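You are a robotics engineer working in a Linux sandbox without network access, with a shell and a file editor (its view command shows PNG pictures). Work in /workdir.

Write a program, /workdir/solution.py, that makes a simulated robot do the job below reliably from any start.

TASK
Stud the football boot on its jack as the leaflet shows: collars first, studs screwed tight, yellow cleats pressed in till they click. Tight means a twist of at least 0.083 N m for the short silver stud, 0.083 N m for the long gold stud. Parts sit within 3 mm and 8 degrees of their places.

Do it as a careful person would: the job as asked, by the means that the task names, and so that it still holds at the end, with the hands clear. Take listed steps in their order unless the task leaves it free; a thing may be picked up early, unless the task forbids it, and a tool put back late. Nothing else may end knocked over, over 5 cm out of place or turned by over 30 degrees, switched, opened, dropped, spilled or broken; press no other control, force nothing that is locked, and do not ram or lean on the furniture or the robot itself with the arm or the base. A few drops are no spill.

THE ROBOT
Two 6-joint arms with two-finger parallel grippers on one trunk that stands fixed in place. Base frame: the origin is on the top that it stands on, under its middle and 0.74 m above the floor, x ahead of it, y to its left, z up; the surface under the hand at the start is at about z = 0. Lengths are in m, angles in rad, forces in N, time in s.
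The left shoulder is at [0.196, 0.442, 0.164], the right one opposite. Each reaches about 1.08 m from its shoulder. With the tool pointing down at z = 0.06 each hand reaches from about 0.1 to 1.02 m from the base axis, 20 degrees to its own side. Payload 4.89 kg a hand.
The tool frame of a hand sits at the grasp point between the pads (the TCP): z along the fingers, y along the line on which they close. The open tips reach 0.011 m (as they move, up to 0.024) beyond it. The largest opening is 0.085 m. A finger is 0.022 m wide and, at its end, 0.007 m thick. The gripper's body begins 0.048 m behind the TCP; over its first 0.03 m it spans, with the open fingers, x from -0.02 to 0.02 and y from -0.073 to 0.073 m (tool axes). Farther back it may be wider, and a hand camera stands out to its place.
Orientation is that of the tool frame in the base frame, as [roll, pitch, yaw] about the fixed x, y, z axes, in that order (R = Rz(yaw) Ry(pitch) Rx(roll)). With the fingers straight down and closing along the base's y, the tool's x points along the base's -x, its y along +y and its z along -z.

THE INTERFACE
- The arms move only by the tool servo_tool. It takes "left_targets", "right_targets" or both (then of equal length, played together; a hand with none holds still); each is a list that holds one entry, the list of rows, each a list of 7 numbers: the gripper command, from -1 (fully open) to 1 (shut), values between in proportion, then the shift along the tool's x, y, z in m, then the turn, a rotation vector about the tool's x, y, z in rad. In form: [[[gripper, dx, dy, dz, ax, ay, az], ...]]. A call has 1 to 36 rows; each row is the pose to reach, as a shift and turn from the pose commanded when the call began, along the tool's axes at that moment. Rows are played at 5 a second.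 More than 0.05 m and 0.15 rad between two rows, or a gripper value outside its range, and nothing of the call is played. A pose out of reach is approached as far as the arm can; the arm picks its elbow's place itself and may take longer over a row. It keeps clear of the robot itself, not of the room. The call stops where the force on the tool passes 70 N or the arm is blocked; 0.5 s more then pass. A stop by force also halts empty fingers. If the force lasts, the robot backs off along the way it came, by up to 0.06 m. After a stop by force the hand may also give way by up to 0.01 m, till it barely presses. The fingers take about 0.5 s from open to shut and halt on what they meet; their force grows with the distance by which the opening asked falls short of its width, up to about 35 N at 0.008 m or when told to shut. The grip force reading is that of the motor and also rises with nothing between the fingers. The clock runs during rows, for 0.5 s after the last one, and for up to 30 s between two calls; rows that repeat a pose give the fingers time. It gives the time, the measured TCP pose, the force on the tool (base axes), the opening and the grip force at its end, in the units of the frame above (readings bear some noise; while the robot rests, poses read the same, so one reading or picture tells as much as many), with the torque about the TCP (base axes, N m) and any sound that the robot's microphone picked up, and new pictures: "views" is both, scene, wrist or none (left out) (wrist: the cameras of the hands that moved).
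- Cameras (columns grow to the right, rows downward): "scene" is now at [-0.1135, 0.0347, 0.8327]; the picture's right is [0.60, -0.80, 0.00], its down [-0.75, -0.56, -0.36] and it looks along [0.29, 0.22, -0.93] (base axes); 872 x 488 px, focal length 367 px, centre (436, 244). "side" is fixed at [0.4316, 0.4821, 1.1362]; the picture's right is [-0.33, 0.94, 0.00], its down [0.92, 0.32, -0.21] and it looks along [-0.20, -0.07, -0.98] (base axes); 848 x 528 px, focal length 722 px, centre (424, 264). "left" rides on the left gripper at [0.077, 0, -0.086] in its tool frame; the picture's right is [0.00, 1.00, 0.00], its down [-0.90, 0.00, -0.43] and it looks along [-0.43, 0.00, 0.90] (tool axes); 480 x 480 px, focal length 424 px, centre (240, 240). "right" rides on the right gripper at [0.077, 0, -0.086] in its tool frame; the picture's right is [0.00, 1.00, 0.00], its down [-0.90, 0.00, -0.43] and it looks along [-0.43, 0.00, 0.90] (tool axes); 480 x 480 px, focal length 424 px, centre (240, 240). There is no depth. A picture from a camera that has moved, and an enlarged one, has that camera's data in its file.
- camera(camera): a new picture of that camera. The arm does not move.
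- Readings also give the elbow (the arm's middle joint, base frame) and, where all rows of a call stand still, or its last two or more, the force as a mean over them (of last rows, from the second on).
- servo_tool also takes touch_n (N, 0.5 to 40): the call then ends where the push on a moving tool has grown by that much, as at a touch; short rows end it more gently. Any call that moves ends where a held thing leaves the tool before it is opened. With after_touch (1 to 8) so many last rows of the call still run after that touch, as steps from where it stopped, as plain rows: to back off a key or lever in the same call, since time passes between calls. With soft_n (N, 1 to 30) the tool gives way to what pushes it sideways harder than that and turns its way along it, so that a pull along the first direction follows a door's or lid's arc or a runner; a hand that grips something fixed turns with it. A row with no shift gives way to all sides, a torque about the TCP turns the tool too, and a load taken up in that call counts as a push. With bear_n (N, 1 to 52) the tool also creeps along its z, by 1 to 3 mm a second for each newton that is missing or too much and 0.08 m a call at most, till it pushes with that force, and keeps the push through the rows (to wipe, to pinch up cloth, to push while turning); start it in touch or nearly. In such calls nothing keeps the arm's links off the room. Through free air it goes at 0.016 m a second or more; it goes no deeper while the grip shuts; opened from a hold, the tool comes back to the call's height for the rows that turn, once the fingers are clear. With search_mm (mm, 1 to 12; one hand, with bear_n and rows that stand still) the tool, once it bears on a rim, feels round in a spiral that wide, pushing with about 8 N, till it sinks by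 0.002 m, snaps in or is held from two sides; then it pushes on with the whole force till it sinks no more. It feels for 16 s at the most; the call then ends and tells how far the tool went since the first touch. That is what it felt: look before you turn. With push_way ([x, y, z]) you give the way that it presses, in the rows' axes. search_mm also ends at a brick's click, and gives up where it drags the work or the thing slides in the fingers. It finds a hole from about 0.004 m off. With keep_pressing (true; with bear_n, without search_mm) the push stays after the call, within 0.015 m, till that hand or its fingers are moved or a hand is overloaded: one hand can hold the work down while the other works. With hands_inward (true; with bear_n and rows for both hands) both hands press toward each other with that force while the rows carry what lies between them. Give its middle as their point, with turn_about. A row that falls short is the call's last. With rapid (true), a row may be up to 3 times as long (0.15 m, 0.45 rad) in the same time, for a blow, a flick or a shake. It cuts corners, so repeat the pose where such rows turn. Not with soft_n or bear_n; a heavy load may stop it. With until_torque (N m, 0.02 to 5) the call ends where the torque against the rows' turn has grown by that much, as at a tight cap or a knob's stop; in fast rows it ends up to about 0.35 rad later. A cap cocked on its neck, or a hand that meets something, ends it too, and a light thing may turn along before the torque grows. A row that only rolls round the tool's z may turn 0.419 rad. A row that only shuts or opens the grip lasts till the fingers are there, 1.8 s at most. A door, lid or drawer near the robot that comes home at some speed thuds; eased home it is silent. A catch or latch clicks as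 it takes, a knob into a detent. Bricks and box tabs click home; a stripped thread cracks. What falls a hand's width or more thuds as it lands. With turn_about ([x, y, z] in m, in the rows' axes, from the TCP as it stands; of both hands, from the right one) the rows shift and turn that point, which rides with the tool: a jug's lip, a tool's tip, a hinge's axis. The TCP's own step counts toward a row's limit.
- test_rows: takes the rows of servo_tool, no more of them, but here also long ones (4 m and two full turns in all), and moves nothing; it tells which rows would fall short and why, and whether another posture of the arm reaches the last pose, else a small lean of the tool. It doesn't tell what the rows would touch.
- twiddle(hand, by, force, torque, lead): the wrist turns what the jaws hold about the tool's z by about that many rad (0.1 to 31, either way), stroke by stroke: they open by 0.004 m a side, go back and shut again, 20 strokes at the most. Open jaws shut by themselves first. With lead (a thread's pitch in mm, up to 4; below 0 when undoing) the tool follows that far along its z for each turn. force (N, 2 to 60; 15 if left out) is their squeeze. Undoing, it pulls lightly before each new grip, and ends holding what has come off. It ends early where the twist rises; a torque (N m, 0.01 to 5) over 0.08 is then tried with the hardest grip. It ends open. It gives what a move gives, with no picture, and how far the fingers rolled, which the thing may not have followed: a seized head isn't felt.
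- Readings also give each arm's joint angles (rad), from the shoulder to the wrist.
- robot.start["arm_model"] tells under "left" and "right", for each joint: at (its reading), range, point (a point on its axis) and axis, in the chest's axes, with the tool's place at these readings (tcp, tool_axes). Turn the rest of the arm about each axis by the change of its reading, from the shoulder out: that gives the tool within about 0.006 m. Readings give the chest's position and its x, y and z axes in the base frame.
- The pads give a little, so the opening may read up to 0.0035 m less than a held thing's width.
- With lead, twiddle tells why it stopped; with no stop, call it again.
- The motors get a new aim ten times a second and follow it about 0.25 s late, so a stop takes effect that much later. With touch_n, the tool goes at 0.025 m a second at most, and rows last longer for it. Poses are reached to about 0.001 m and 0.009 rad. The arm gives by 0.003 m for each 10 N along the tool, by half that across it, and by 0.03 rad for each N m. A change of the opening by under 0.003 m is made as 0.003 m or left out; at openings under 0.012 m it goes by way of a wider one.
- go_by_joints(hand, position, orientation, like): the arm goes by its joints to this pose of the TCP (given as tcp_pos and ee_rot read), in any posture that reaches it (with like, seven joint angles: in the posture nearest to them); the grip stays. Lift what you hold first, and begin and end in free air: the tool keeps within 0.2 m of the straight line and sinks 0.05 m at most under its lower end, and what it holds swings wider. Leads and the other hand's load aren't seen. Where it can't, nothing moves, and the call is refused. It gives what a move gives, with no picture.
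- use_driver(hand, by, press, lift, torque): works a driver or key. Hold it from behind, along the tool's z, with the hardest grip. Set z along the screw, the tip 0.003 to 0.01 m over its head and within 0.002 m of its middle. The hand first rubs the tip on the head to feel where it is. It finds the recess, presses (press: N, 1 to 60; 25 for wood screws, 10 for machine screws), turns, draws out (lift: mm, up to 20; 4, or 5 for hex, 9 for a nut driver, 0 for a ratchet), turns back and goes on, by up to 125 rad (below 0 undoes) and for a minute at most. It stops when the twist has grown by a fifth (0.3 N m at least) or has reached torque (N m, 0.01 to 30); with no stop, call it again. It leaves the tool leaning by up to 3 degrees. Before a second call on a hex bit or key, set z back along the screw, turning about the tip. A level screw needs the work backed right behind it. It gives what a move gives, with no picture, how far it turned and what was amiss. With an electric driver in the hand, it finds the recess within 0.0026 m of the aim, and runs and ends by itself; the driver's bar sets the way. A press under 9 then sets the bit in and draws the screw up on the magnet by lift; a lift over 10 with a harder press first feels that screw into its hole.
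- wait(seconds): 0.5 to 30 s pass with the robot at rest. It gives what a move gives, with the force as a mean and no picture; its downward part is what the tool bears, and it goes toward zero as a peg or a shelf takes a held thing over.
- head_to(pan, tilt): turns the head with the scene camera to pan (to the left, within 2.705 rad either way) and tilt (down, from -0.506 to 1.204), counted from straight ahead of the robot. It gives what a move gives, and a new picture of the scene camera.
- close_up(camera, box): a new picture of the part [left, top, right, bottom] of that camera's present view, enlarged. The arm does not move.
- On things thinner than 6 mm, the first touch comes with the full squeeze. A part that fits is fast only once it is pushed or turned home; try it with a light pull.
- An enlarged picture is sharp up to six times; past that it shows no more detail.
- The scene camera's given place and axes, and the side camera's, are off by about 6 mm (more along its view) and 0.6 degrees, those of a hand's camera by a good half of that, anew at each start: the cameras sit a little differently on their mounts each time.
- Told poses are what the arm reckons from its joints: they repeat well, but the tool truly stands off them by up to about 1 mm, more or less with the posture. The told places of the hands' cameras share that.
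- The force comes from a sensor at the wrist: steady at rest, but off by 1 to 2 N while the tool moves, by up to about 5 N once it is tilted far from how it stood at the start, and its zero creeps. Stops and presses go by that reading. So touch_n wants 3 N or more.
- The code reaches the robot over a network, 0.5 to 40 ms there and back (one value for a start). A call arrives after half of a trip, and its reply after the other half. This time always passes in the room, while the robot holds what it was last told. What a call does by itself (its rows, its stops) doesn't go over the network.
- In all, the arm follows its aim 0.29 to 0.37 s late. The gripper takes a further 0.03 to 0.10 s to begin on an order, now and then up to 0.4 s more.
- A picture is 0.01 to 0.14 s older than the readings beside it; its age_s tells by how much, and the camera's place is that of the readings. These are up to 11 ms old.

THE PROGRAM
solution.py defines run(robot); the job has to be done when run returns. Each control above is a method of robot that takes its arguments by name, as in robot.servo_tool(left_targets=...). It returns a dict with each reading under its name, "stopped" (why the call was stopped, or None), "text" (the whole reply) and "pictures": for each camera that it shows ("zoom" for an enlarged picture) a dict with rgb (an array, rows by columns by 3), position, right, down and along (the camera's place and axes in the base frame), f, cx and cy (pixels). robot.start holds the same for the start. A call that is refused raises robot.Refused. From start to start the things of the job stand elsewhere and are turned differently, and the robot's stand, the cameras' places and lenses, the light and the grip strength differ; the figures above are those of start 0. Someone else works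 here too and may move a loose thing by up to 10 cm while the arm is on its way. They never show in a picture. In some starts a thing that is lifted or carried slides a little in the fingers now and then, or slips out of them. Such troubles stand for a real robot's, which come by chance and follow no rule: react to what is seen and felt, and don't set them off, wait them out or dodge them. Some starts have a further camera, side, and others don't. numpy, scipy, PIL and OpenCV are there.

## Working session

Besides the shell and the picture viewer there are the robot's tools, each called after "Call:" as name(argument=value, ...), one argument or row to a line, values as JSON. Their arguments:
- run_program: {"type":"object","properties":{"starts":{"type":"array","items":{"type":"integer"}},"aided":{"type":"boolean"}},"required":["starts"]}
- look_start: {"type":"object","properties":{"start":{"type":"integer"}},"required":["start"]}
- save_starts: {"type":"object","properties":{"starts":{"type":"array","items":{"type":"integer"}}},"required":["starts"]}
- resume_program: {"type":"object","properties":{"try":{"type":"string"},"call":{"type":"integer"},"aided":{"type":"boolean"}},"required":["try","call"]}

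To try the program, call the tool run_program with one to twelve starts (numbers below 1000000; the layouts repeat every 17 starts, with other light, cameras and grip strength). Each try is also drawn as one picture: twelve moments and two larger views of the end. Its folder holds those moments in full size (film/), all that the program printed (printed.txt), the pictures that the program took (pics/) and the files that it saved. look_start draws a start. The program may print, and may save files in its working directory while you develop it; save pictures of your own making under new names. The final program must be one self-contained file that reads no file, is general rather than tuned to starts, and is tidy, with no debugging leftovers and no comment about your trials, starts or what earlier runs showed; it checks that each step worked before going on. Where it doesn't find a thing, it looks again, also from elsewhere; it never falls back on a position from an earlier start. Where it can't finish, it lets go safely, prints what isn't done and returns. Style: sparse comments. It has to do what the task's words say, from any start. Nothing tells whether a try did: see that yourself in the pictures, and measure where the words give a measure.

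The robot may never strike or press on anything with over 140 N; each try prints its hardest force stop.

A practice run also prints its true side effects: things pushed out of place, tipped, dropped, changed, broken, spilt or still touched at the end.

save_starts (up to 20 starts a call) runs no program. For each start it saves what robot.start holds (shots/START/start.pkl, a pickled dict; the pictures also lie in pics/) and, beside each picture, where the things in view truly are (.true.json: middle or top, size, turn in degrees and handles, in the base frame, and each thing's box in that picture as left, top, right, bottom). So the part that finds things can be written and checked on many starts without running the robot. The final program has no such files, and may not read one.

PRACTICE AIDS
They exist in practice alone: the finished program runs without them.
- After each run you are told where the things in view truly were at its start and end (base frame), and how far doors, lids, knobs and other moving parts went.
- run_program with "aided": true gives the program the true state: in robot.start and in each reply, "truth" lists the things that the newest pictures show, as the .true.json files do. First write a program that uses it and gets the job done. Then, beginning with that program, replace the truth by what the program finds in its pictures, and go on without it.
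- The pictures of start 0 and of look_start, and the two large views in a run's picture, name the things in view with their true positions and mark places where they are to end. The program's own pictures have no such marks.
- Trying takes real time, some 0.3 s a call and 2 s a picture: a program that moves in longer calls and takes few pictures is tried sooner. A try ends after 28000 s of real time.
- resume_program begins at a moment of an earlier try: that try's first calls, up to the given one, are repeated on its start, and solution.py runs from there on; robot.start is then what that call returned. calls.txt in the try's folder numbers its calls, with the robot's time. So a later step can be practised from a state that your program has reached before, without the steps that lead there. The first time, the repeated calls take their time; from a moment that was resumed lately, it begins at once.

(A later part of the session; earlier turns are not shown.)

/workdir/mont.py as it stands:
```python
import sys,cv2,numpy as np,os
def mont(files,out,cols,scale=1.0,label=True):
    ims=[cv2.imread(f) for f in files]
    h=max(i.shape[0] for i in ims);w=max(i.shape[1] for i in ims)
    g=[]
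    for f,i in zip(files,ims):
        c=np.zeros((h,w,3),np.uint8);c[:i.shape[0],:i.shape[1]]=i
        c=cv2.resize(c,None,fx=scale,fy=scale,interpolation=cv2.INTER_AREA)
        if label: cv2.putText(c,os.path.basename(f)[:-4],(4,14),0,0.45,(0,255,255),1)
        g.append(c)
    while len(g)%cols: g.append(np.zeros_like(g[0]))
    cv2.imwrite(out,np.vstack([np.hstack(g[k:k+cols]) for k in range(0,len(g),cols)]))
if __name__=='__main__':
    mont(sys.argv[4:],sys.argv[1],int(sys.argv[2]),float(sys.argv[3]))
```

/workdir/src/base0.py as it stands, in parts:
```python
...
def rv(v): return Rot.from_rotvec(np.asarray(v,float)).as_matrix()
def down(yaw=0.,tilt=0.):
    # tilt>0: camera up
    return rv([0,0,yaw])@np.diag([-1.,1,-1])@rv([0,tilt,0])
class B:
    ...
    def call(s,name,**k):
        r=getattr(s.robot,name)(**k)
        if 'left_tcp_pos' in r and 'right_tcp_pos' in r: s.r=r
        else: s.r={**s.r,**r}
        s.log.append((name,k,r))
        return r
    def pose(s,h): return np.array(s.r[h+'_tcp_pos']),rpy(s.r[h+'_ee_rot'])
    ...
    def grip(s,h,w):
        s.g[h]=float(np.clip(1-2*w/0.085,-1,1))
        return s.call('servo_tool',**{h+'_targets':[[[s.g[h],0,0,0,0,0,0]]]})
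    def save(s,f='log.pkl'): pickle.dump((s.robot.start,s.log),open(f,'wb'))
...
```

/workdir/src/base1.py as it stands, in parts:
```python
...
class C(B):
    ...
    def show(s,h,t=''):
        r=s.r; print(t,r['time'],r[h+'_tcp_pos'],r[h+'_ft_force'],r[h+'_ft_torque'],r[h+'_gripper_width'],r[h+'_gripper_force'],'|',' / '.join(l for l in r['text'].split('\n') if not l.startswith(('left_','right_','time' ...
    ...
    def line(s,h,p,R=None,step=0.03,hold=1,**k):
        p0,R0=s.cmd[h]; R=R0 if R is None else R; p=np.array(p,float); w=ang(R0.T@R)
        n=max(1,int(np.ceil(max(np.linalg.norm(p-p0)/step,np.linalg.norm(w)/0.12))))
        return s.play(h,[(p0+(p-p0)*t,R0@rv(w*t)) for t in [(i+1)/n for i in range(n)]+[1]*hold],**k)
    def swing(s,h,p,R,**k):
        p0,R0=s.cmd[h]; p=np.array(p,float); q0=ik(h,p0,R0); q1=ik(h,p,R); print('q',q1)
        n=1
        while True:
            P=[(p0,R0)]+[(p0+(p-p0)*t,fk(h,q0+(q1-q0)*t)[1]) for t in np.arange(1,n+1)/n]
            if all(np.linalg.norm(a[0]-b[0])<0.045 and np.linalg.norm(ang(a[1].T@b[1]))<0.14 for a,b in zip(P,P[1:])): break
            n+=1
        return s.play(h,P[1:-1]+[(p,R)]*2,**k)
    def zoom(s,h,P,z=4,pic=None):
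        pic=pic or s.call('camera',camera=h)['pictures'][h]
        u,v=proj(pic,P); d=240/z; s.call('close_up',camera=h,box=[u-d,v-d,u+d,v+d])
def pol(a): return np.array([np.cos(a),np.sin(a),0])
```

View /workdir/my/a.png

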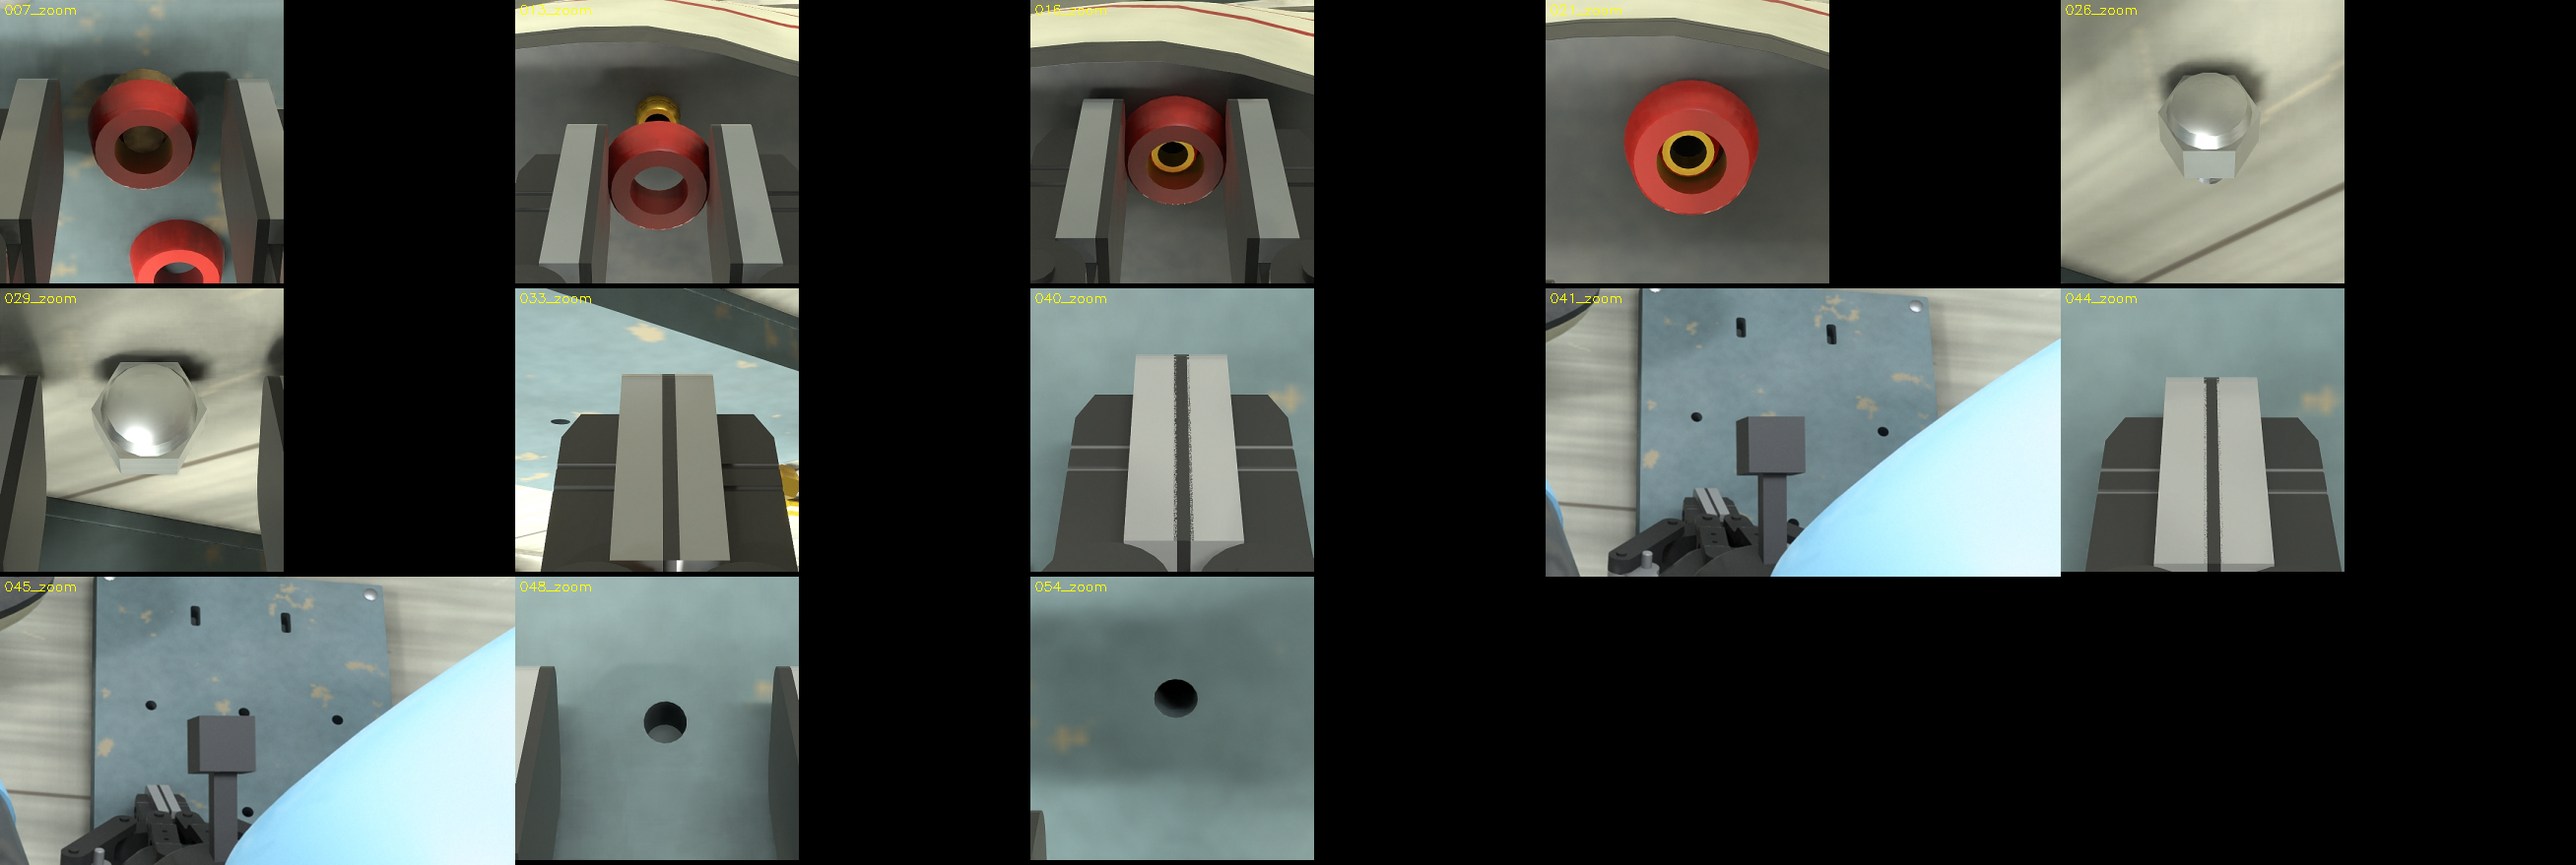

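```bash
cd /workdir; sed -n 14,30p runs/007*/calls.txt | tr '\n' ';'; cat > src/e4.py <<'E'
def run(robot):
    b=C(robot); Z=np.array([0,0,1.])
    h='left'; b.g[h]=1-2*0.028/0.085
    a=np.radians(-49); u=pol(a); c=np.array([0.308,-0.042,0.0065]); top=c-u*0.0108
    t=np.radians(40); R=down(a,-t)
    xs=u*np.cos(t)+Z*np.sin(t)
    for A,W in [(0.007,0.012),(0.005,0.012),(0.003,0.012),(0.003,0.0)]:
        corner=top+u*A; corner[2]=0.001
        p=corner+0.011*xs-R[:,2]*0.0244
        b.line(h,p+Z*0.005,R,step=0.01);b.line(h,p,R,step=0.01); b.show(h,'at %s'%p)
        b.grip(h,0.018)
        b.grip(h,W); b.show(h,'stud'); b.zoom(h,c,5)
        b.line(h,p+Z*0.02); b.show(h); b.zoom(h,c+Z*0.02,5)
        b.line(h,p+Z*0.0005,step=0.01); b.grip(h,0.028)
        r=b.call('camera',camera=h); print([(x['centre'],x['yaw']) for x in r['truth'] if 'silver' in x['name'] and abs(x['centre'][0]-.31)<.03])
E
cat src/base0.py src/kin0.py src/base1.py src/e4.py > solution.py
```

```text
14 16.0 s close_up;15 17.0 s servo_tool;16 18.2 s servo_tool;17 18.2 s camera;18 18.3 s close_up;19 20.5 s servo_tool;20 22.4 s servo_tool;21 22.4 s camera;22 22.4 s close_up;23 24.1 s servo_tool;24 24.1 s camera;25 24.1 s close_up;26 25.1 s servo_tool;27 26.4 s servo_tool;28 26.4 s camera;29 26.4 s close_up;30 28.5 s servo_tool;
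```

Call:
resume_program(
  try="007_start4",
  call=20,
  aided=true,
)

```text
start 4: the program ran to its end; ended at 54 s after 48 calls; force stops 0; side effects: none; picture: runs/008_start4/film.png
truly, at the start (base frame, m): red stud collar middle [0.335, 0.24, 0.02], turned -90.0 degrees; red stud collar middle [0.336, 0.29, 0.02], turned -86.0 degrees; red stud collar middle [0.351, 0.34, 0.015], turned -85.0 degrees; red stud collar middle [0.372, 0.247, 0.012], turned -107.0 degrees; red stud collar middle [0.395, 0.29, 0.02], turned -90.0 degrees; red stud collar middle [0.395, 0.34, 0.02], turned -90.0 degrees; short silver stud middle [0.256, -0.21, 0.006], turned 65.0 degrees; short silver stud middle [0.243, 0.053, 0.006], turned -64.0 degrees; short silver stud middle [0.308, -0.042, 0.006], turned -49.0 degrees; short silver stud middle [0.551, -0.177, 0.006], turned -169.0 degrees; long gold stud middle [0.19, 0.082, 0.006], turned 112.0 degrees; long gold stud middle [0.53, -0.226, 0.006], turned -8.0 degrees; yellow cleat middle [0.584, -0.267, 0.004], turned -77.0 degrees; yellow cleat middle [0.471, -0.033, 0.004], turned 162.0 degrees; leaflet middle [0.619, 0.067, 0.133], turned -91.0 degrees; small brush wheel middle [0.395, -0.405, 0.017], turned -90.0 degrees
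truly, at the end (base frame, m): red stud collar middle [0.379, 0.024, 0.122], turned -90.0 degrees; red stud collar middle [0.336, 0.29, 0.02], turned -86.0 degrees; red stud collar middle [0.351, 0.34, 0.015], turned -85.0 degrees; red stud collar middle [0.372, 0.247, 0.012], turned -107.0 degrees; red stud collar middle [0.395, 0.29, 0.02], turned -90.0 degrees; red stud collar middle [0.395, 0.34, 0.02], turned -90.0 degrees; short silver stud middle [0.256, -0.21, 0.006], turned 65.0 degrees; short silver stud middle [0.243, 0.053, 0.006], turned -64.0 degrees; short silver stud middle [0.308, -0.043, 0.006], turned -49.0 degrees; short silver stud middle [0.551, -0.177, 0.006], turned -169.0 degrees; long gold stud middle [0.19, 0.082, 0.006], turned 112.0 degrees; long gold stud middle [0.53, -0.226, 0.006], turned -8.0 degrees; yellow cleat middle [0.584, -0.267, 0.004], turned -77.0 degrees; yellow cleat middle [0.471, -0.033, 0.004], turned 162.0 degrees; leaflet middle [0.619, 0.067, 0.133], turned -91.0 degrees; steel flange middle [0.295, -0.53, 0.004], turned -90.0 degrees
at [ 0.3007 -0.0337  0.0268] 25.0 [0.3007, -0.0338, 0.0267] [0.2, 0.3, 1.8] [0.12, 0.12, -0.03] 0.0284 0.1 | 
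stud 27.3 [0.3006, -0.0338, 0.0267] [0.0, -0.1, 1.5] [0.12, 0.05, -0.01] 0.0148 18.0 | 
 28.4 [0.3006, -0.0338, 0.0468] [0.3, 0.8, 0.8] [-0.01, 0.06, -0.09] 0.0148 18.4 | 
[([0.308, -0.042, 0.006], -49.0)]
at [ 0.2994 -0.0321  0.0268] 32.8 [0.2994, -0.0328, 0.0268] [-0.2, 0.4, 1.0] [0.04, 0.02, -0.02] 0.0275 0.1 | 
stud 35.1 [0.2994, -0.0328, 0.0268] [-0.1, 0.4, 1.4] [0.06, 0.04, -0.03] 0.0148 19.3 | 
 36.2 [0.2995, -0.0329, 0.0468] [0.5, 0.6, 0.4] [-0.02, 0.06, -0.11] 0.0148 19.2 | 
[([0.308, -0.043, 0.006], -49.0)]
at [ 0.2981 -0.0306  0.0268] 40.6 [0.298, -0.0313, 0.0269] [0.3, 0.0, 1.7] [0.14, 0.11, -0.04] 0.0275 0.0 | 
stud 42.5 [0.298, -0.0313, 0.0269] [0.3, 0.0, 1.5] [0.12, 0.08, -0.03] 0.0148 18.2 | 
 43.6 [0.2982, -0.0317, 0.0473] [0.7, 0.5, 0.8] [0.04, 0.11, -0.12] 0.0148 18.3 | 
[([0.308, -0.043, 0.006], -49.0)]
at [ 0.2981 -0.0306  0.0268] 48.0 [0.2981, -0.0315, 0.027] [0.3, 0.3, 1.4] [0.1, 0.09, -0.05] 0.0284 0.1 | 
stud 50.1 [0.2981, -0.0315, 0.0269] [0.3, 0.2, 1.6] [0.09, 0.08, -0.04] 0.0148 35.6 | 
 51.2 [0.2982, -0.0314, 0.0475] [0.0, 0.7, 0.9] [0.01, 0.02, -0.07] 0.0148 35.5 | 
[([0.308, -0.043, 0.006], -49.0)]
```

```bash
cd /workdir; cd runs/008*/; python3 /workdir/mont.py /workdir/my/a.png 4 0.6 pics/*zoom.png
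```

```text
(no output)
```

View /workdir/my/a.png

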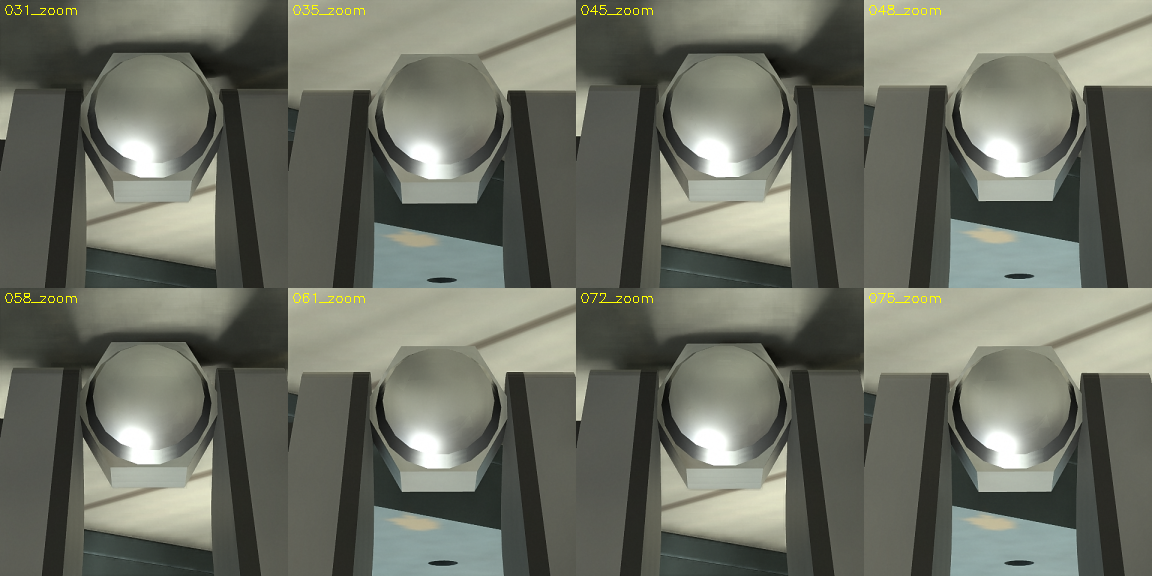

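```bash
cd /workdir; cat > src/e4.py <<'E'
def run(robot):
    b=C(robot); Z=np.array([0,0,1.])
    h='left'; b.g[h]=1-2*0.028/0.085
    a=np.radians(-49); u=pol(a); c=np.array([0.308,-0.042,0.0065]); top=c-u*0.0108
    t=np.radians(40); R=down(a,-t)
    xs=u*np.cos(t)+Z*np.sin(t)
    corner=top+u*0.0025; corner[2]=0.001
    p=corner+0.011*xs-R[:,2]*0.0244
    b.line(h,p+Z*0.005,R,step=0.01);b.line(h,p,R,step=0.01); b.show(h,'at %s'%p)
    b.grip(h,0.018)
    b.grip(h,0.010); b.show(h,'stud')
    tipT=R.T@(top+u*0.0216-b.pose(h)[0]); tipT[1]=0
    b.line(h,p+Z*0.06); b.zoom(h,c+Z*0.06,4); b.show(h)
    hole=np.array([0.335,-0.14,0.016])
    b.swing(h,[0.3,-0.14,0.13],down(a))
    R2=down(np.radians(-175),np.pi/2-t)
    p2=hole-R2@tipT
    b.swing(h,p2+Z*0.06,R2)
    b.line(h,p2+Z*0.004,step=0.02); b.zoom(h,hole+Z*0.01,4)
    b.line(h,p2-Z*0.008,step=0.002,touch_n=4); print(b.pose(h)[0]-p2); b.zoom(h,hole+Z*0.01,4)
    b.grip(h,0.022); b.zoom(h,hole+Z*0.01,4)
    b.line(h,p2+Z*0.06)
    b.swing(h,hole+Z*0.07,down(np.radians(-175+180))); b.zoom(h,hole+Z*0.005,5)
    b.grip(h,0.024)
    b.line(h,hole+Z*0.0255,step=0.015); b.zoom(h,hole+Z*0.005,5)
    b.grip(h,0.018);b.grip(h,0.01); b.show(h,'regrip')
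    b.line(h,hole+Z*0.17); b.zoom(h,hole+Z*0.145,5)
    tgt=np.array([0.379,0.024,0.1185])
    b.swing(h,tgt+Z*0.06,down());
    b.line(h,tgt+Z*0.046); b.zoom(h,tgt+Z*0.01,4)
    b.line(h,tgt+Z*0.03,step=0.002,touch_n=4); b.zoom(h,tgt+Z*0.01,4)
    b.save()
    for i in range(3):
        r=b.call('twiddle',hand=h,by=31,force=15,torque=0.11,lead=0.8); b.show(h,'tw'); print(r[h+'_ee_rot']); b.zoom(h,tgt+Z*0.01,4)
        print([(x['centre'],x['yaw'],x['tilt']) for x in b.call('camera',camera=h).get('truth',[]) if 'silver' in x['name'] and x['centre'][2]>.1])
E
cat src/base0.py src/kin0.py src/base1.py src/e4.py > solution.py
```

```text
(no output)
```

Call:
resume_program(
  try="007_start4",
  call=20,
  aided=true,
)

```text
start 4: the program ran to its end; ended at 207 s after 51 calls; force stops 0; side effects: none; picture: runs/009_start4/film.png
truly, at the start (base frame, m): red stud collar middle [0.335, 0.24, 0.02], turned -90.0 degrees; red stud collar middle [0.336, 0.29, 0.02], turned -86.0 degrees; red stud collar middle [0.351, 0.34, 0.015], turned -85.0 degrees; red stud collar middle [0.372, 0.247, 0.012], turned -107.0 degrees; red stud collar middle [0.395, 0.29, 0.02], turned -90.0 degrees; red stud collar middle [0.395, 0.34, 0.02], turned -90.0 degrees; short silver stud middle [0.256, -0.21, 0.006], turned 65.0 degrees; short silver stud middle [0.243, 0.053, 0.006], turned -64.0 degrees; short silver stud middle [0.308, -0.042, 0.006], turned -49.0 degrees; short silver stud middle [0.551, -0.177, 0.006], turned -169.0 degrees; long gold stud middle [0.19, 0.082, 0.006], turned 112.0 degrees; long gold stud middle [0.53, -0.226, 0.006], turned -8.0 degrees; yellow cleat middle [0.584, -0.267, 0.004], turned -77.0 degrees; yellow cleat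 middle [0.471, -0.033, 0.004], turned 162.0 degrees; leaflet middle [0.619, 0.067, 0.133], turned -91.0 degrees; small brush wheel middle [0.395, -0.405, 0.017], turned -90.0 degrees
truly, at the end (base frame, m): red stud collar middle [0.379, 0.024, 0.122], turned -98.0 degrees; red stud collar middle [0.336, 0.29, 0.02], turned -86.0 degrees; red stud collar middle [0.351, 0.34, 0.015], turned -85.0 degrees; red stud collar middle [0.372, 0.247, 0.012], turned -107.0 degrees; red stud collar middle [0.395, 0.29, 0.02], turned -90.0 degrees; red stud collar middle [0.395, 0.34, 0.02], turned -90.0 degrees; short silver stud middle [0.256, -0.21, 0.006], turned 65.0 degrees; short silver stud middle [0.243, 0.053, 0.006], turned -64.0 degrees; short silver stud middle [0.379, 0.024, 0.125], turned -154.0 degrees; short silver stud middle [0.551, -0.177, 0.006], turned -169.0 degrees; long gold stud middle [0.19, 0.082, 0.006], turned 112.0 degrees; long gold stud middle [0.53, -0.226, 0.006], turned -8.0 degrees; yellow cleat middle [0.584, -0.267, 0.004], turned -77.0 degrees; yellow cleat middle [0.471, -0.033, 0.004], turned 162.0 degrees; leaflet middle [0.619, 0.067, 0.133], turned -91.0 degrees; steel flange middle [0.295, -0.53, 0.004], turned -90.0 degrees
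at [ 0.2978 -0.0303  0.0268] 25.0 [0.2974, -0.0303, 0.0266] [0.2, 0.3, 1.8] [0.11, 0.12, -0.03] 0.0284 0.1 | 
stud 27.1 [0.2973, -0.0303, 0.0266] [0.2, 0.1, 1.8] [0.11, 0.1, -0.03] 0.0148 20.1 | 
 28.3 [0.2973, -0.0306, 0.0874] [0.2, 0.6, 1.3] [0.06, 0.09, -0.07] 0.0148 20.8 | 4.00 times; it has an f, cx and cy of its own
q [0.9442 0.3634 1.7113 2.0746 1.5708 0.0889]
q [ 1.2175  0.5409  1.9015  2.7461  2.4025 -1.9718]
STOP 38.3 [0.3143, -0.1422, 0.04] [2.0, -1.6, 2.1] [0.13, 0.33, 0.18] 0.0148 20.1 | stopped in row 7 (left hand): the force on the tool changed by as much as was asked; the commanded pose now lies on the row's line, as far along as the tool got
[-0.0007 -0.0004 -0.0026]
q [0.8978 0.4483 1.7153 2.1636 1.5708 0.9851]
regrip 52.8 [0.3355, -0.1401, 0.0415] [0.4, -0.1, -0.1] [0.02, 0.05, 0.01] 0.0148 20.9 | 
q [0.626  0.0845 1.9263 2.0108 1.5708 0.626 ]
STOP 59.3 [0.3799, 0.0241, 0.1554] [-0.2, -0.4, 0.7] [0.04, 0.02, 0.01] 0.0148 20.3 | stopped in row 7 (left hand): the force on the tool changed by as much as was asked; the commanded pose now lies on the row's line, as far along as the tool got
tw 121.8 [0.3791, 0.024, 0.1511] [0.5, 0.3, 0.3] [-0.03, 0.08, -0.01] 0.0223 0.0 | fingers rolled: 19.024 / strokes: 7
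[-3.14, 0.002, -0.185]
[([0.379, 0.024, 0.128], 175.0, 0)]
tw 182.7 [0.3795, 0.0239, 0.1494] [-0.5, -0.2, -0.4] [0.02, -0.08, 0.0] 0.0229 0.1 | fingers rolled: 15.708 / strokes: 6
[-3.139, -0.005, -0.185]
[([0.379, 0.024, 0.126], 20.0, 0)]
tw 206.6 [0.3791, 0.0241, 0.1497] [0.0, -0.2, 0.3] [0.02, -0.01, 0.0] 0.0196 0.0 | fingers rolled: 2.304 / strokes: 3 / stopped: the twist at the wrist rose to the torque asked for
[3.138, -0.007, 0.976]
[([0.379, 0.024, 0.125], -154.0, 0)]
```

```bash
cd /workdir; cd runs/009*/; cat printed.txt; python3 /workdir/mont.py /workdir/my/a.png 4 0.6 pics/*zoom.png
```

```text
at [ 0.2978 -0.0303  0.0268] 25.0 [0.2974, -0.0303, 0.0266] [0.2, 0.3, 1.8] [0.11, 0.12, -0.03] 0.0284 0.1 | 
stud 27.1 [0.2973, -0.0303, 0.0266] [0.2, 0.1, 1.8] [0.11, 0.1, -0.03] 0.0148 20.1 | 
 28.3 [0.2973, -0.0306, 0.0874] [0.2, 0.6, 1.3] [0.06, 0.09, -0.07] 0.0148 20.8 | 4.00 times; it has an f, cx and cy of its own
q [0.9442 0.3634 1.7113 2.0746 1.5708 0.0889]
q [ 1.2175  0.5409  1.9015  2.7461  2.4025 -1.9718]
STOP 38.3 [0.3143, -0.1422, 0.04] [2.0, -1.6, 2.1] [0.13, 0.33, 0.18] 0.0148 20.1 | stopped in row 7 (left hand): the force on the tool changed by as much as was asked; the commanded pose now lies on the row's line, as far along as the tool got
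[-0.0007 -0.0004 -0.0026]
q [0.8978 0.4483 1.7153 2.1636 1.5708 0.9851]
regrip 52.8 [0.3355, -0.1401, 0.0415] [0.4, -0.1, -0.1] [0.02, 0.05, 0.01] 0.0148 20.9 | 
q [0.626  0.0845 1.9263 2.0108 1.5708 0.626 ]
STOP 59.3 [0.3799, 0.0241, 0.1554] [-0.2, -0.4, 0.7] [0.04, 0.02, 0.01] 0.0148 20.3 | stopped in row 7 (left hand): the force on the tool changed by as much as was asked; the commanded pose now lies on the row's line, as far along as the tool got
tw 121.8 [0.3791, 0.024, 0.1511] [0.5, 0.3, 0.3] [-0.03, 0.08, -0.01] 0.0223 0.0 | fingers rolled: 19.024 / strokes: 7
[-3.14, 0.002, -0.185]
[([0.379, 0.024, 0.128], 175.0, 0)]
tw 182.7 [0.3795, 0.0239, 0.1494] [-0.5, -0.2, -0.4] [0.02, -0.08, 0.0] 0.0229 0.1 | fingers rolled: 15.708 / strokes: 6
[-3.139, -0.005, -0.185]
[([0.379, 0.024, 0.126], 20.0, 0)]
tw 206.6 [0.3791, 0.0241, 0.1497] [0.0, -0.2, 0.3] [0.02, -0.01, 0.0] 0.0196 0.0 | fingers rolled: 2.304 / strokes: 3 / stopped: the twist at the wrist rose to the torque asked for
[3.138, -0.007, 0.976]
[([0.379, 0.024, 0.125], -154.0, 0)]
```

View /workdir/my/a.png

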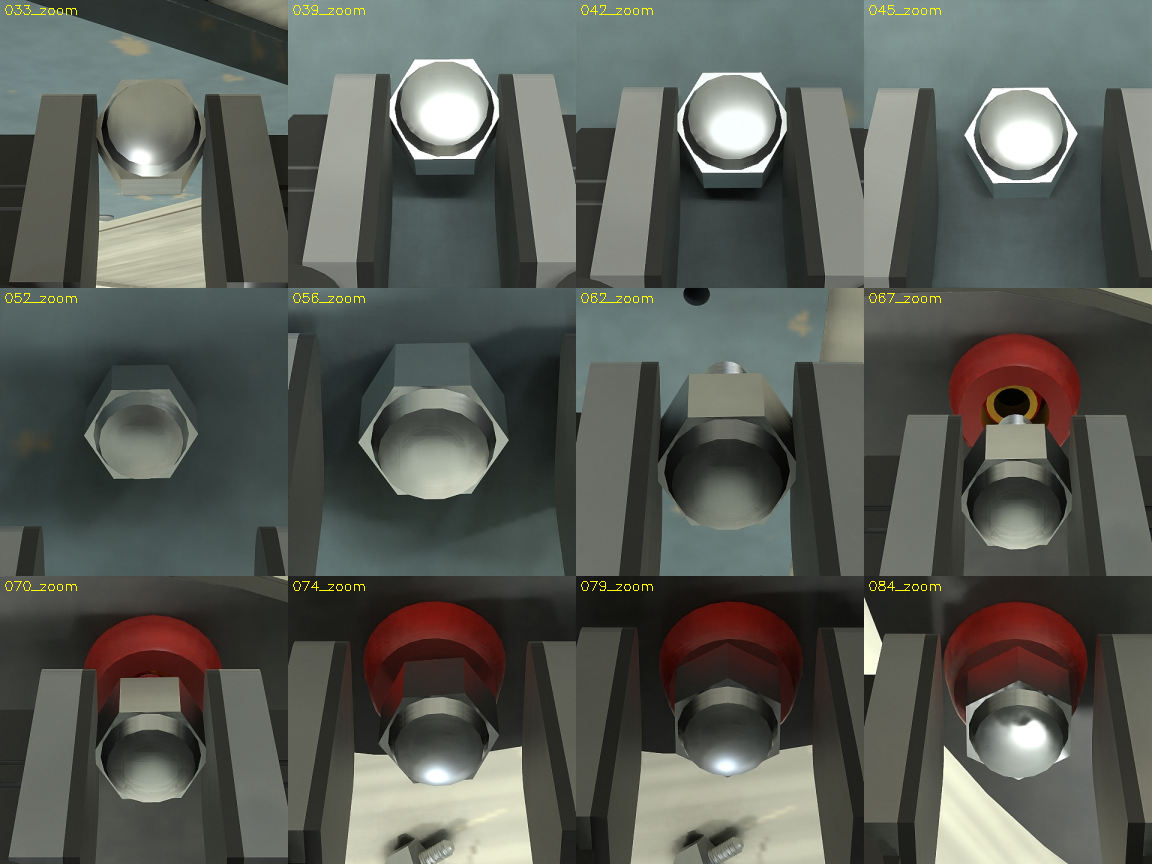

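```bash
cd /workdir; tail -14 runs/009*/calls.txt | tr '\n' ';'; cat > src/e4.py <<'E'
def run(robot):
    b=C(robot); Z=np.array([0,0,1.])
    h='left'; b.g[h]=1-2*0.0196/0.085
    r=b.call('wait',seconds=1); b.show(h,'free')
    b.grip(h,0); b.show(h,'grip')
    r=b.call('wait',seconds=1); b.show(h,'held')
    p,R=b.cmd[h]
    for a in list(np.arange(1,31)*0.026)+list(0.78+np.arange(1,20)*0.06):
        r=b.line(h,p,R@rv([0,0,a]),hold=3); print('%.3f'%a,r[h+'_ee_rot'][2],r[h+'_ft_torque'],r[h+'_ft_force'],r[h+'_gripper_width'],[k for k in r if 'sound' in k or 'heard' in k],[l for l in r['text'].split('\n') if not l.startswith(('left','right','time','chest','head'))])
    b.grip(h,0.02)
    print([(x['centre'],x['yaw'],x['tilt']) for x in b.call('camera',camera=h).get('truth',[]) if 'silver' in x['name'] and x['centre'][2]>.1])
E
cat src/base0.py src/kin0.py src/base1.py src/e4.py > solution.py
```

```text
58 59.4 s camera;59 59.4 s close_up;60 121.8 s twiddle;61 121.8 s camera;62 121.8 s close_up;63 121.9 s camera;64 182.7 s twiddle;65 182.8 s camera;66 182.8 s close_up;67 182.8 s camera;68 206.6 s twiddle;69 206.6 s camera;70 206.6 s close_up;71 206.7 s camera;
```

```bash
cd /workdir; ls; ls src runs my | head -100; wc -l src/*; cat src/base0.py src/kin0.py src/base1.py
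```

```text
ba0.py
mont.py
my
pics
runs
shots
solution.py
src
start0
tl.py
my:
a.png
b.png
cv.pkl
cz.pkl
scenes0.png
scenes1.png
scenes2.png

runs:
002_start4
003_start4
004_start4
005_start4
006_start4
007_start4
008_start4
009_start4

src:
base0.py
base1.py
e1.py
e2.py
e3.py
e4.py
kin0.py
  50 src/base0.py
  36 src/base1.py
  20 src/e1.py
  32 src/e2.py
  14 src/e3.py
  11 src/e4.py
  28 src/kin0.py
 191 total
import numpy as np, pickle
from scipy.spatial.transform import Rotation as Rot
np.set_printoptions(precision=4,suppress=True,linewidth=200)
def rpy(a): return Rot.from_euler('xyz',a).as_matrix()
def rv(v): return Rot.from_rotvec(np.asarray(v,float)).as_matrix()
def down(yaw=0.,tilt=0.):
    # tilt>0: camera up
    return rv([0,0,yaw])@np.diag([-1.,1,-1])@rv([0,tilt,0])
class B:
    def __init__(s,robot):
        s.robot=robot; s.r=robot.start; s.g={'left':-1,'right':-1}; s.log=[]
    def call(s,name,**k):
        r=getattr(s.robot,name)(**k)
        if 'left_tcp_pos' in r and 'right_tcp_pos' in r: s.r=r
        else: s.r={**s.r,**r}
        s.log.append((name,k,r))
        return r
    def pose(s,h): return np.array(s.r[h+'_tcp_pos']),rpy(s.r[h+'_ee_rot'])
    def rows(s,h,p,R,g,step=0.04,astep=0.12):
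        p0,R0=s.pose(h)
        d=R0.T@(np.asarray(p)-p0); w=Rot.from_matrix(R0.T@R).as_rotvec()
        n=max(1,int(np.ceil(max(np.linalg.norm(d)/step,np.linalg.norm(w)/astep))))
        return [[g,*(d*(i+1)/n),*(w*(i+1)/n)] for i in range(n)]
    def move(s,h,p,R=None,g=None,step=0.04,hold=1,**k):
        if g is not None: s.g[h]=g
        if R is None: R=s.pose(h)[1]
        while True:
            rows=s.rows(h,p,R,s.g[h],step)
            last=len(rows)+hold<=36
            rows=rows+[rows[-1]]*hold if last else rows[:30]
            r=s.call('servo_tool',**{h+'_targets':[[[float(x) for x in q] for q in rows]]},**(k if last else {}))
            if r['stopped']: print('stopped',r['stopped'])
            if last or r['stopped']: return r
    def grip(s,h,w):
        s.g[h]=float(np.clip(1-2*w/0.085,-1,1))
        return s.call('servo_tool',**{h+'_targets':[[[s.g[h],0,0,0,0,0,0]]]})
    def save(s,f='log.pkl'): pickle.dump((s.robot.start,s.log),open(f,'wb'))
MOUNT=np.array([0.077,0,-0.086])
def proj(c,P):
    d=np.asarray(P)-c['position']; z=d@c['along']
    return np.stack([c['cx']+c['f']*(d@c['right'])/z,c['cy']+c['f']*(d@c['down'])/z],-1)
def lookat(b,h,P,yaw,tilt,dist,zoom=None):
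    R=down(yaw,tilt)
    al=R@np.array([-0.43,0,0.903])
    p=np.asarray(P)-al*dist-R@MOUNT
    r=b.move(h,p,R,views='wrist',hold=2)
    if zoom:
        u,v=proj(r['pictures'][h],P); s=240/zoom
        b.call('close_up',camera=h,box=[u-s,v-s,u+s,v+s])
    print(P,yaw,tilt,b.pose(h)[0],p)
MIRROR=np.diag([1.,-1,1])
BASE=np.array([0.06,-0.42,0.164])
UPPER,FORE,SIDE,WRIST,TOOL=0.425,0.392,0.134,0.1,0.242
LO=np.array([-2.967,-1.658,0.035,-1.152,-2.967,-3.054]); HI=np.array([2.967,1.955,2.862,4.765,2.967,3.054])
def fk(h,q):
    e=np.array([np.cos(q[0]),np.sin(q[0]),0]); n=np.array([-e[1],e[0],0]); Z=np.array([0,0,1.])
    d=lambda a: np.sin(a)*e+np.cos(a)*Z
    elbow=BASE+UPPER*d(q[1]); w1=elbow+FORE*d(q[1]+q[2])
    a=q[1]+q[2]-q[3]+np.pi/2
    v=d(a); w2=w1+SIDE*n; w3=w2+WRIST*v
    z=np.sin(q[4])*d(a+np.pi/2)+np.cos(q[4])*n
    x=-v*np.cos(q[5])-np.cross(z,v)*np.sin(q[5])
    R=np.stack([x,np.cross(z,x),z],1); p=w3+TOOL*z
    return (p,R) if h=='right' else (MIRROR@p,MIRROR@R@MIRROR)
def ik(h,p,R):
    if h=='left': p,R=MIRROR@p,MIRROR@R@MIRROR
    z=R[:,2]; w3=p-TOOL*z-BASE; r=np.hypot(w3[0],w3[1])
    if r<SIDE+0.01: return None
    q0=np.arctan2(w3[1],w3[0])-np.arcsin(SIDE/r)
    e=np.array([np.cos(q0),np.sin(q0),0]); n=np.array([-e[1],e[0],0])
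    q4=np.arccos(np.clip(z@n,-1,1)); a=np.arctan2(-z[2],-(-z@e))  if False else np.arctan2(z@e,z[2])%(2*np.pi)-np.pi/2
    v=np.sin(a)*e+np.array([0,0,np.cos(a)])
    w=w3-WRIST*v; s,t=w@e,w[2]
    c=(s*s+t*t-UPPER**2-FORE**2)/(2*UPPER*FORE)
    if abs(c)>1: return None
    q2=np.arccos(c); q1=np.arctan2(s,t)-np.arctan2(FORE*np.sin(q2),UPPER+FORE*c)
    q5=np.arctan2(-R[:,0]@np.cross(z,v),-R[:,0]@v)
    return np.array([q0,q1,q2,q1+q2-a+np.pi/2,q4,q5])
def ang(R): return Rot.from_matrix(R).as_rotvec()
def reach(w): return 0.0244-0.0134*(max(w-0.01,0)/0.075)**2.2
class C(B):
    def __init__(s,robot):
        super().__init__(robot); s.cmd={h:s.pose(h) for h in ('left','right')}
    def show(s,h,t=''):
        r=s.r; print(t,r['time'],r[h+'_tcp_pos'],r[h+'_ft_force'],r[h+'_ft_torque'],r[h+'_gripper_width'],r[h+'_gripper_force'],'|',' / '.join(l for l in r['text'].split('\n') if not l.startswith(('left_','right_','time','chest','head','left joints','right joints'))))
    def play(s,h,poses,**k):
        while poses:
            p0,R0=s.cmd[h]; rows=[]
            for p,R in poses[:36]:
                w=ang(R0.T@R)
                if np.linalg.norm(w)>2.8: break
                rows.append([float(x) for x in [s.g[h],*(R0.T@(p-p0)),*w]])
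            last=len(rows)==len(poses)
            r=s.call('servo_tool',**{h+'_targets':[rows]},**(k if last else {}))
            s.cmd[h]=poses[len(rows)-1]; poses=poses[len(rows):]
            if r['stopped'] or 'bear_n' in k:
                s.cmd[h]=s.pose(h); s.show(h,'STOP'); break
        return r
    def line(s,h,p,R=None,step=0.03,hold=1,**k):
        p0,R0=s.cmd[h]; R=R0 if R is None else R; p=np.array(p,float); w=ang(R0.T@R)
        n=max(1,int(np.ceil(max(np.linalg.norm(p-p0)/step,np.linalg.norm(w)/0.12))))
        return s.play(h,[(p0+(p-p0)*t,R0@rv(w*t)) for t in [(i+1)/n for i in range(n)]+[1]*hold],**k)
    def swing(s,h,p,R,**k):
        p0,R0=s.cmd[h]; p=np.array(p,float); q0=ik(h,p0,R0); q1=ik(h,p,R); print('q',q1)
        n=1
        while True:
            P=[(p0,R0)]+[(p0+(p-p0)*t,fk(h,q0+(q1-q0)*t)[1]) for t in np.arange(1,n+1)/n]
            if all(np.linalg.norm(a[0]-b[0])<0.045 and np.linalg.norm(ang(a[1].T@b[1]))<0.14 for a,b in zip(P,P[1:])): break
            n+=1
        return s.play(h,P[1:-1]+[(p,R)]*2,**k)
    def zoom(s,h,P,z=4,pic=None):
        pic=pic or s.call('camera',camera=h)['pictures'][h]
        u,v=proj(pic,P); d=240/z; s.call('close_up',camera=h,box=[u-d,v-d,u+d,v+d])
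def pol(a): return np.array([np.cos(a),np.sin(a),0])
```

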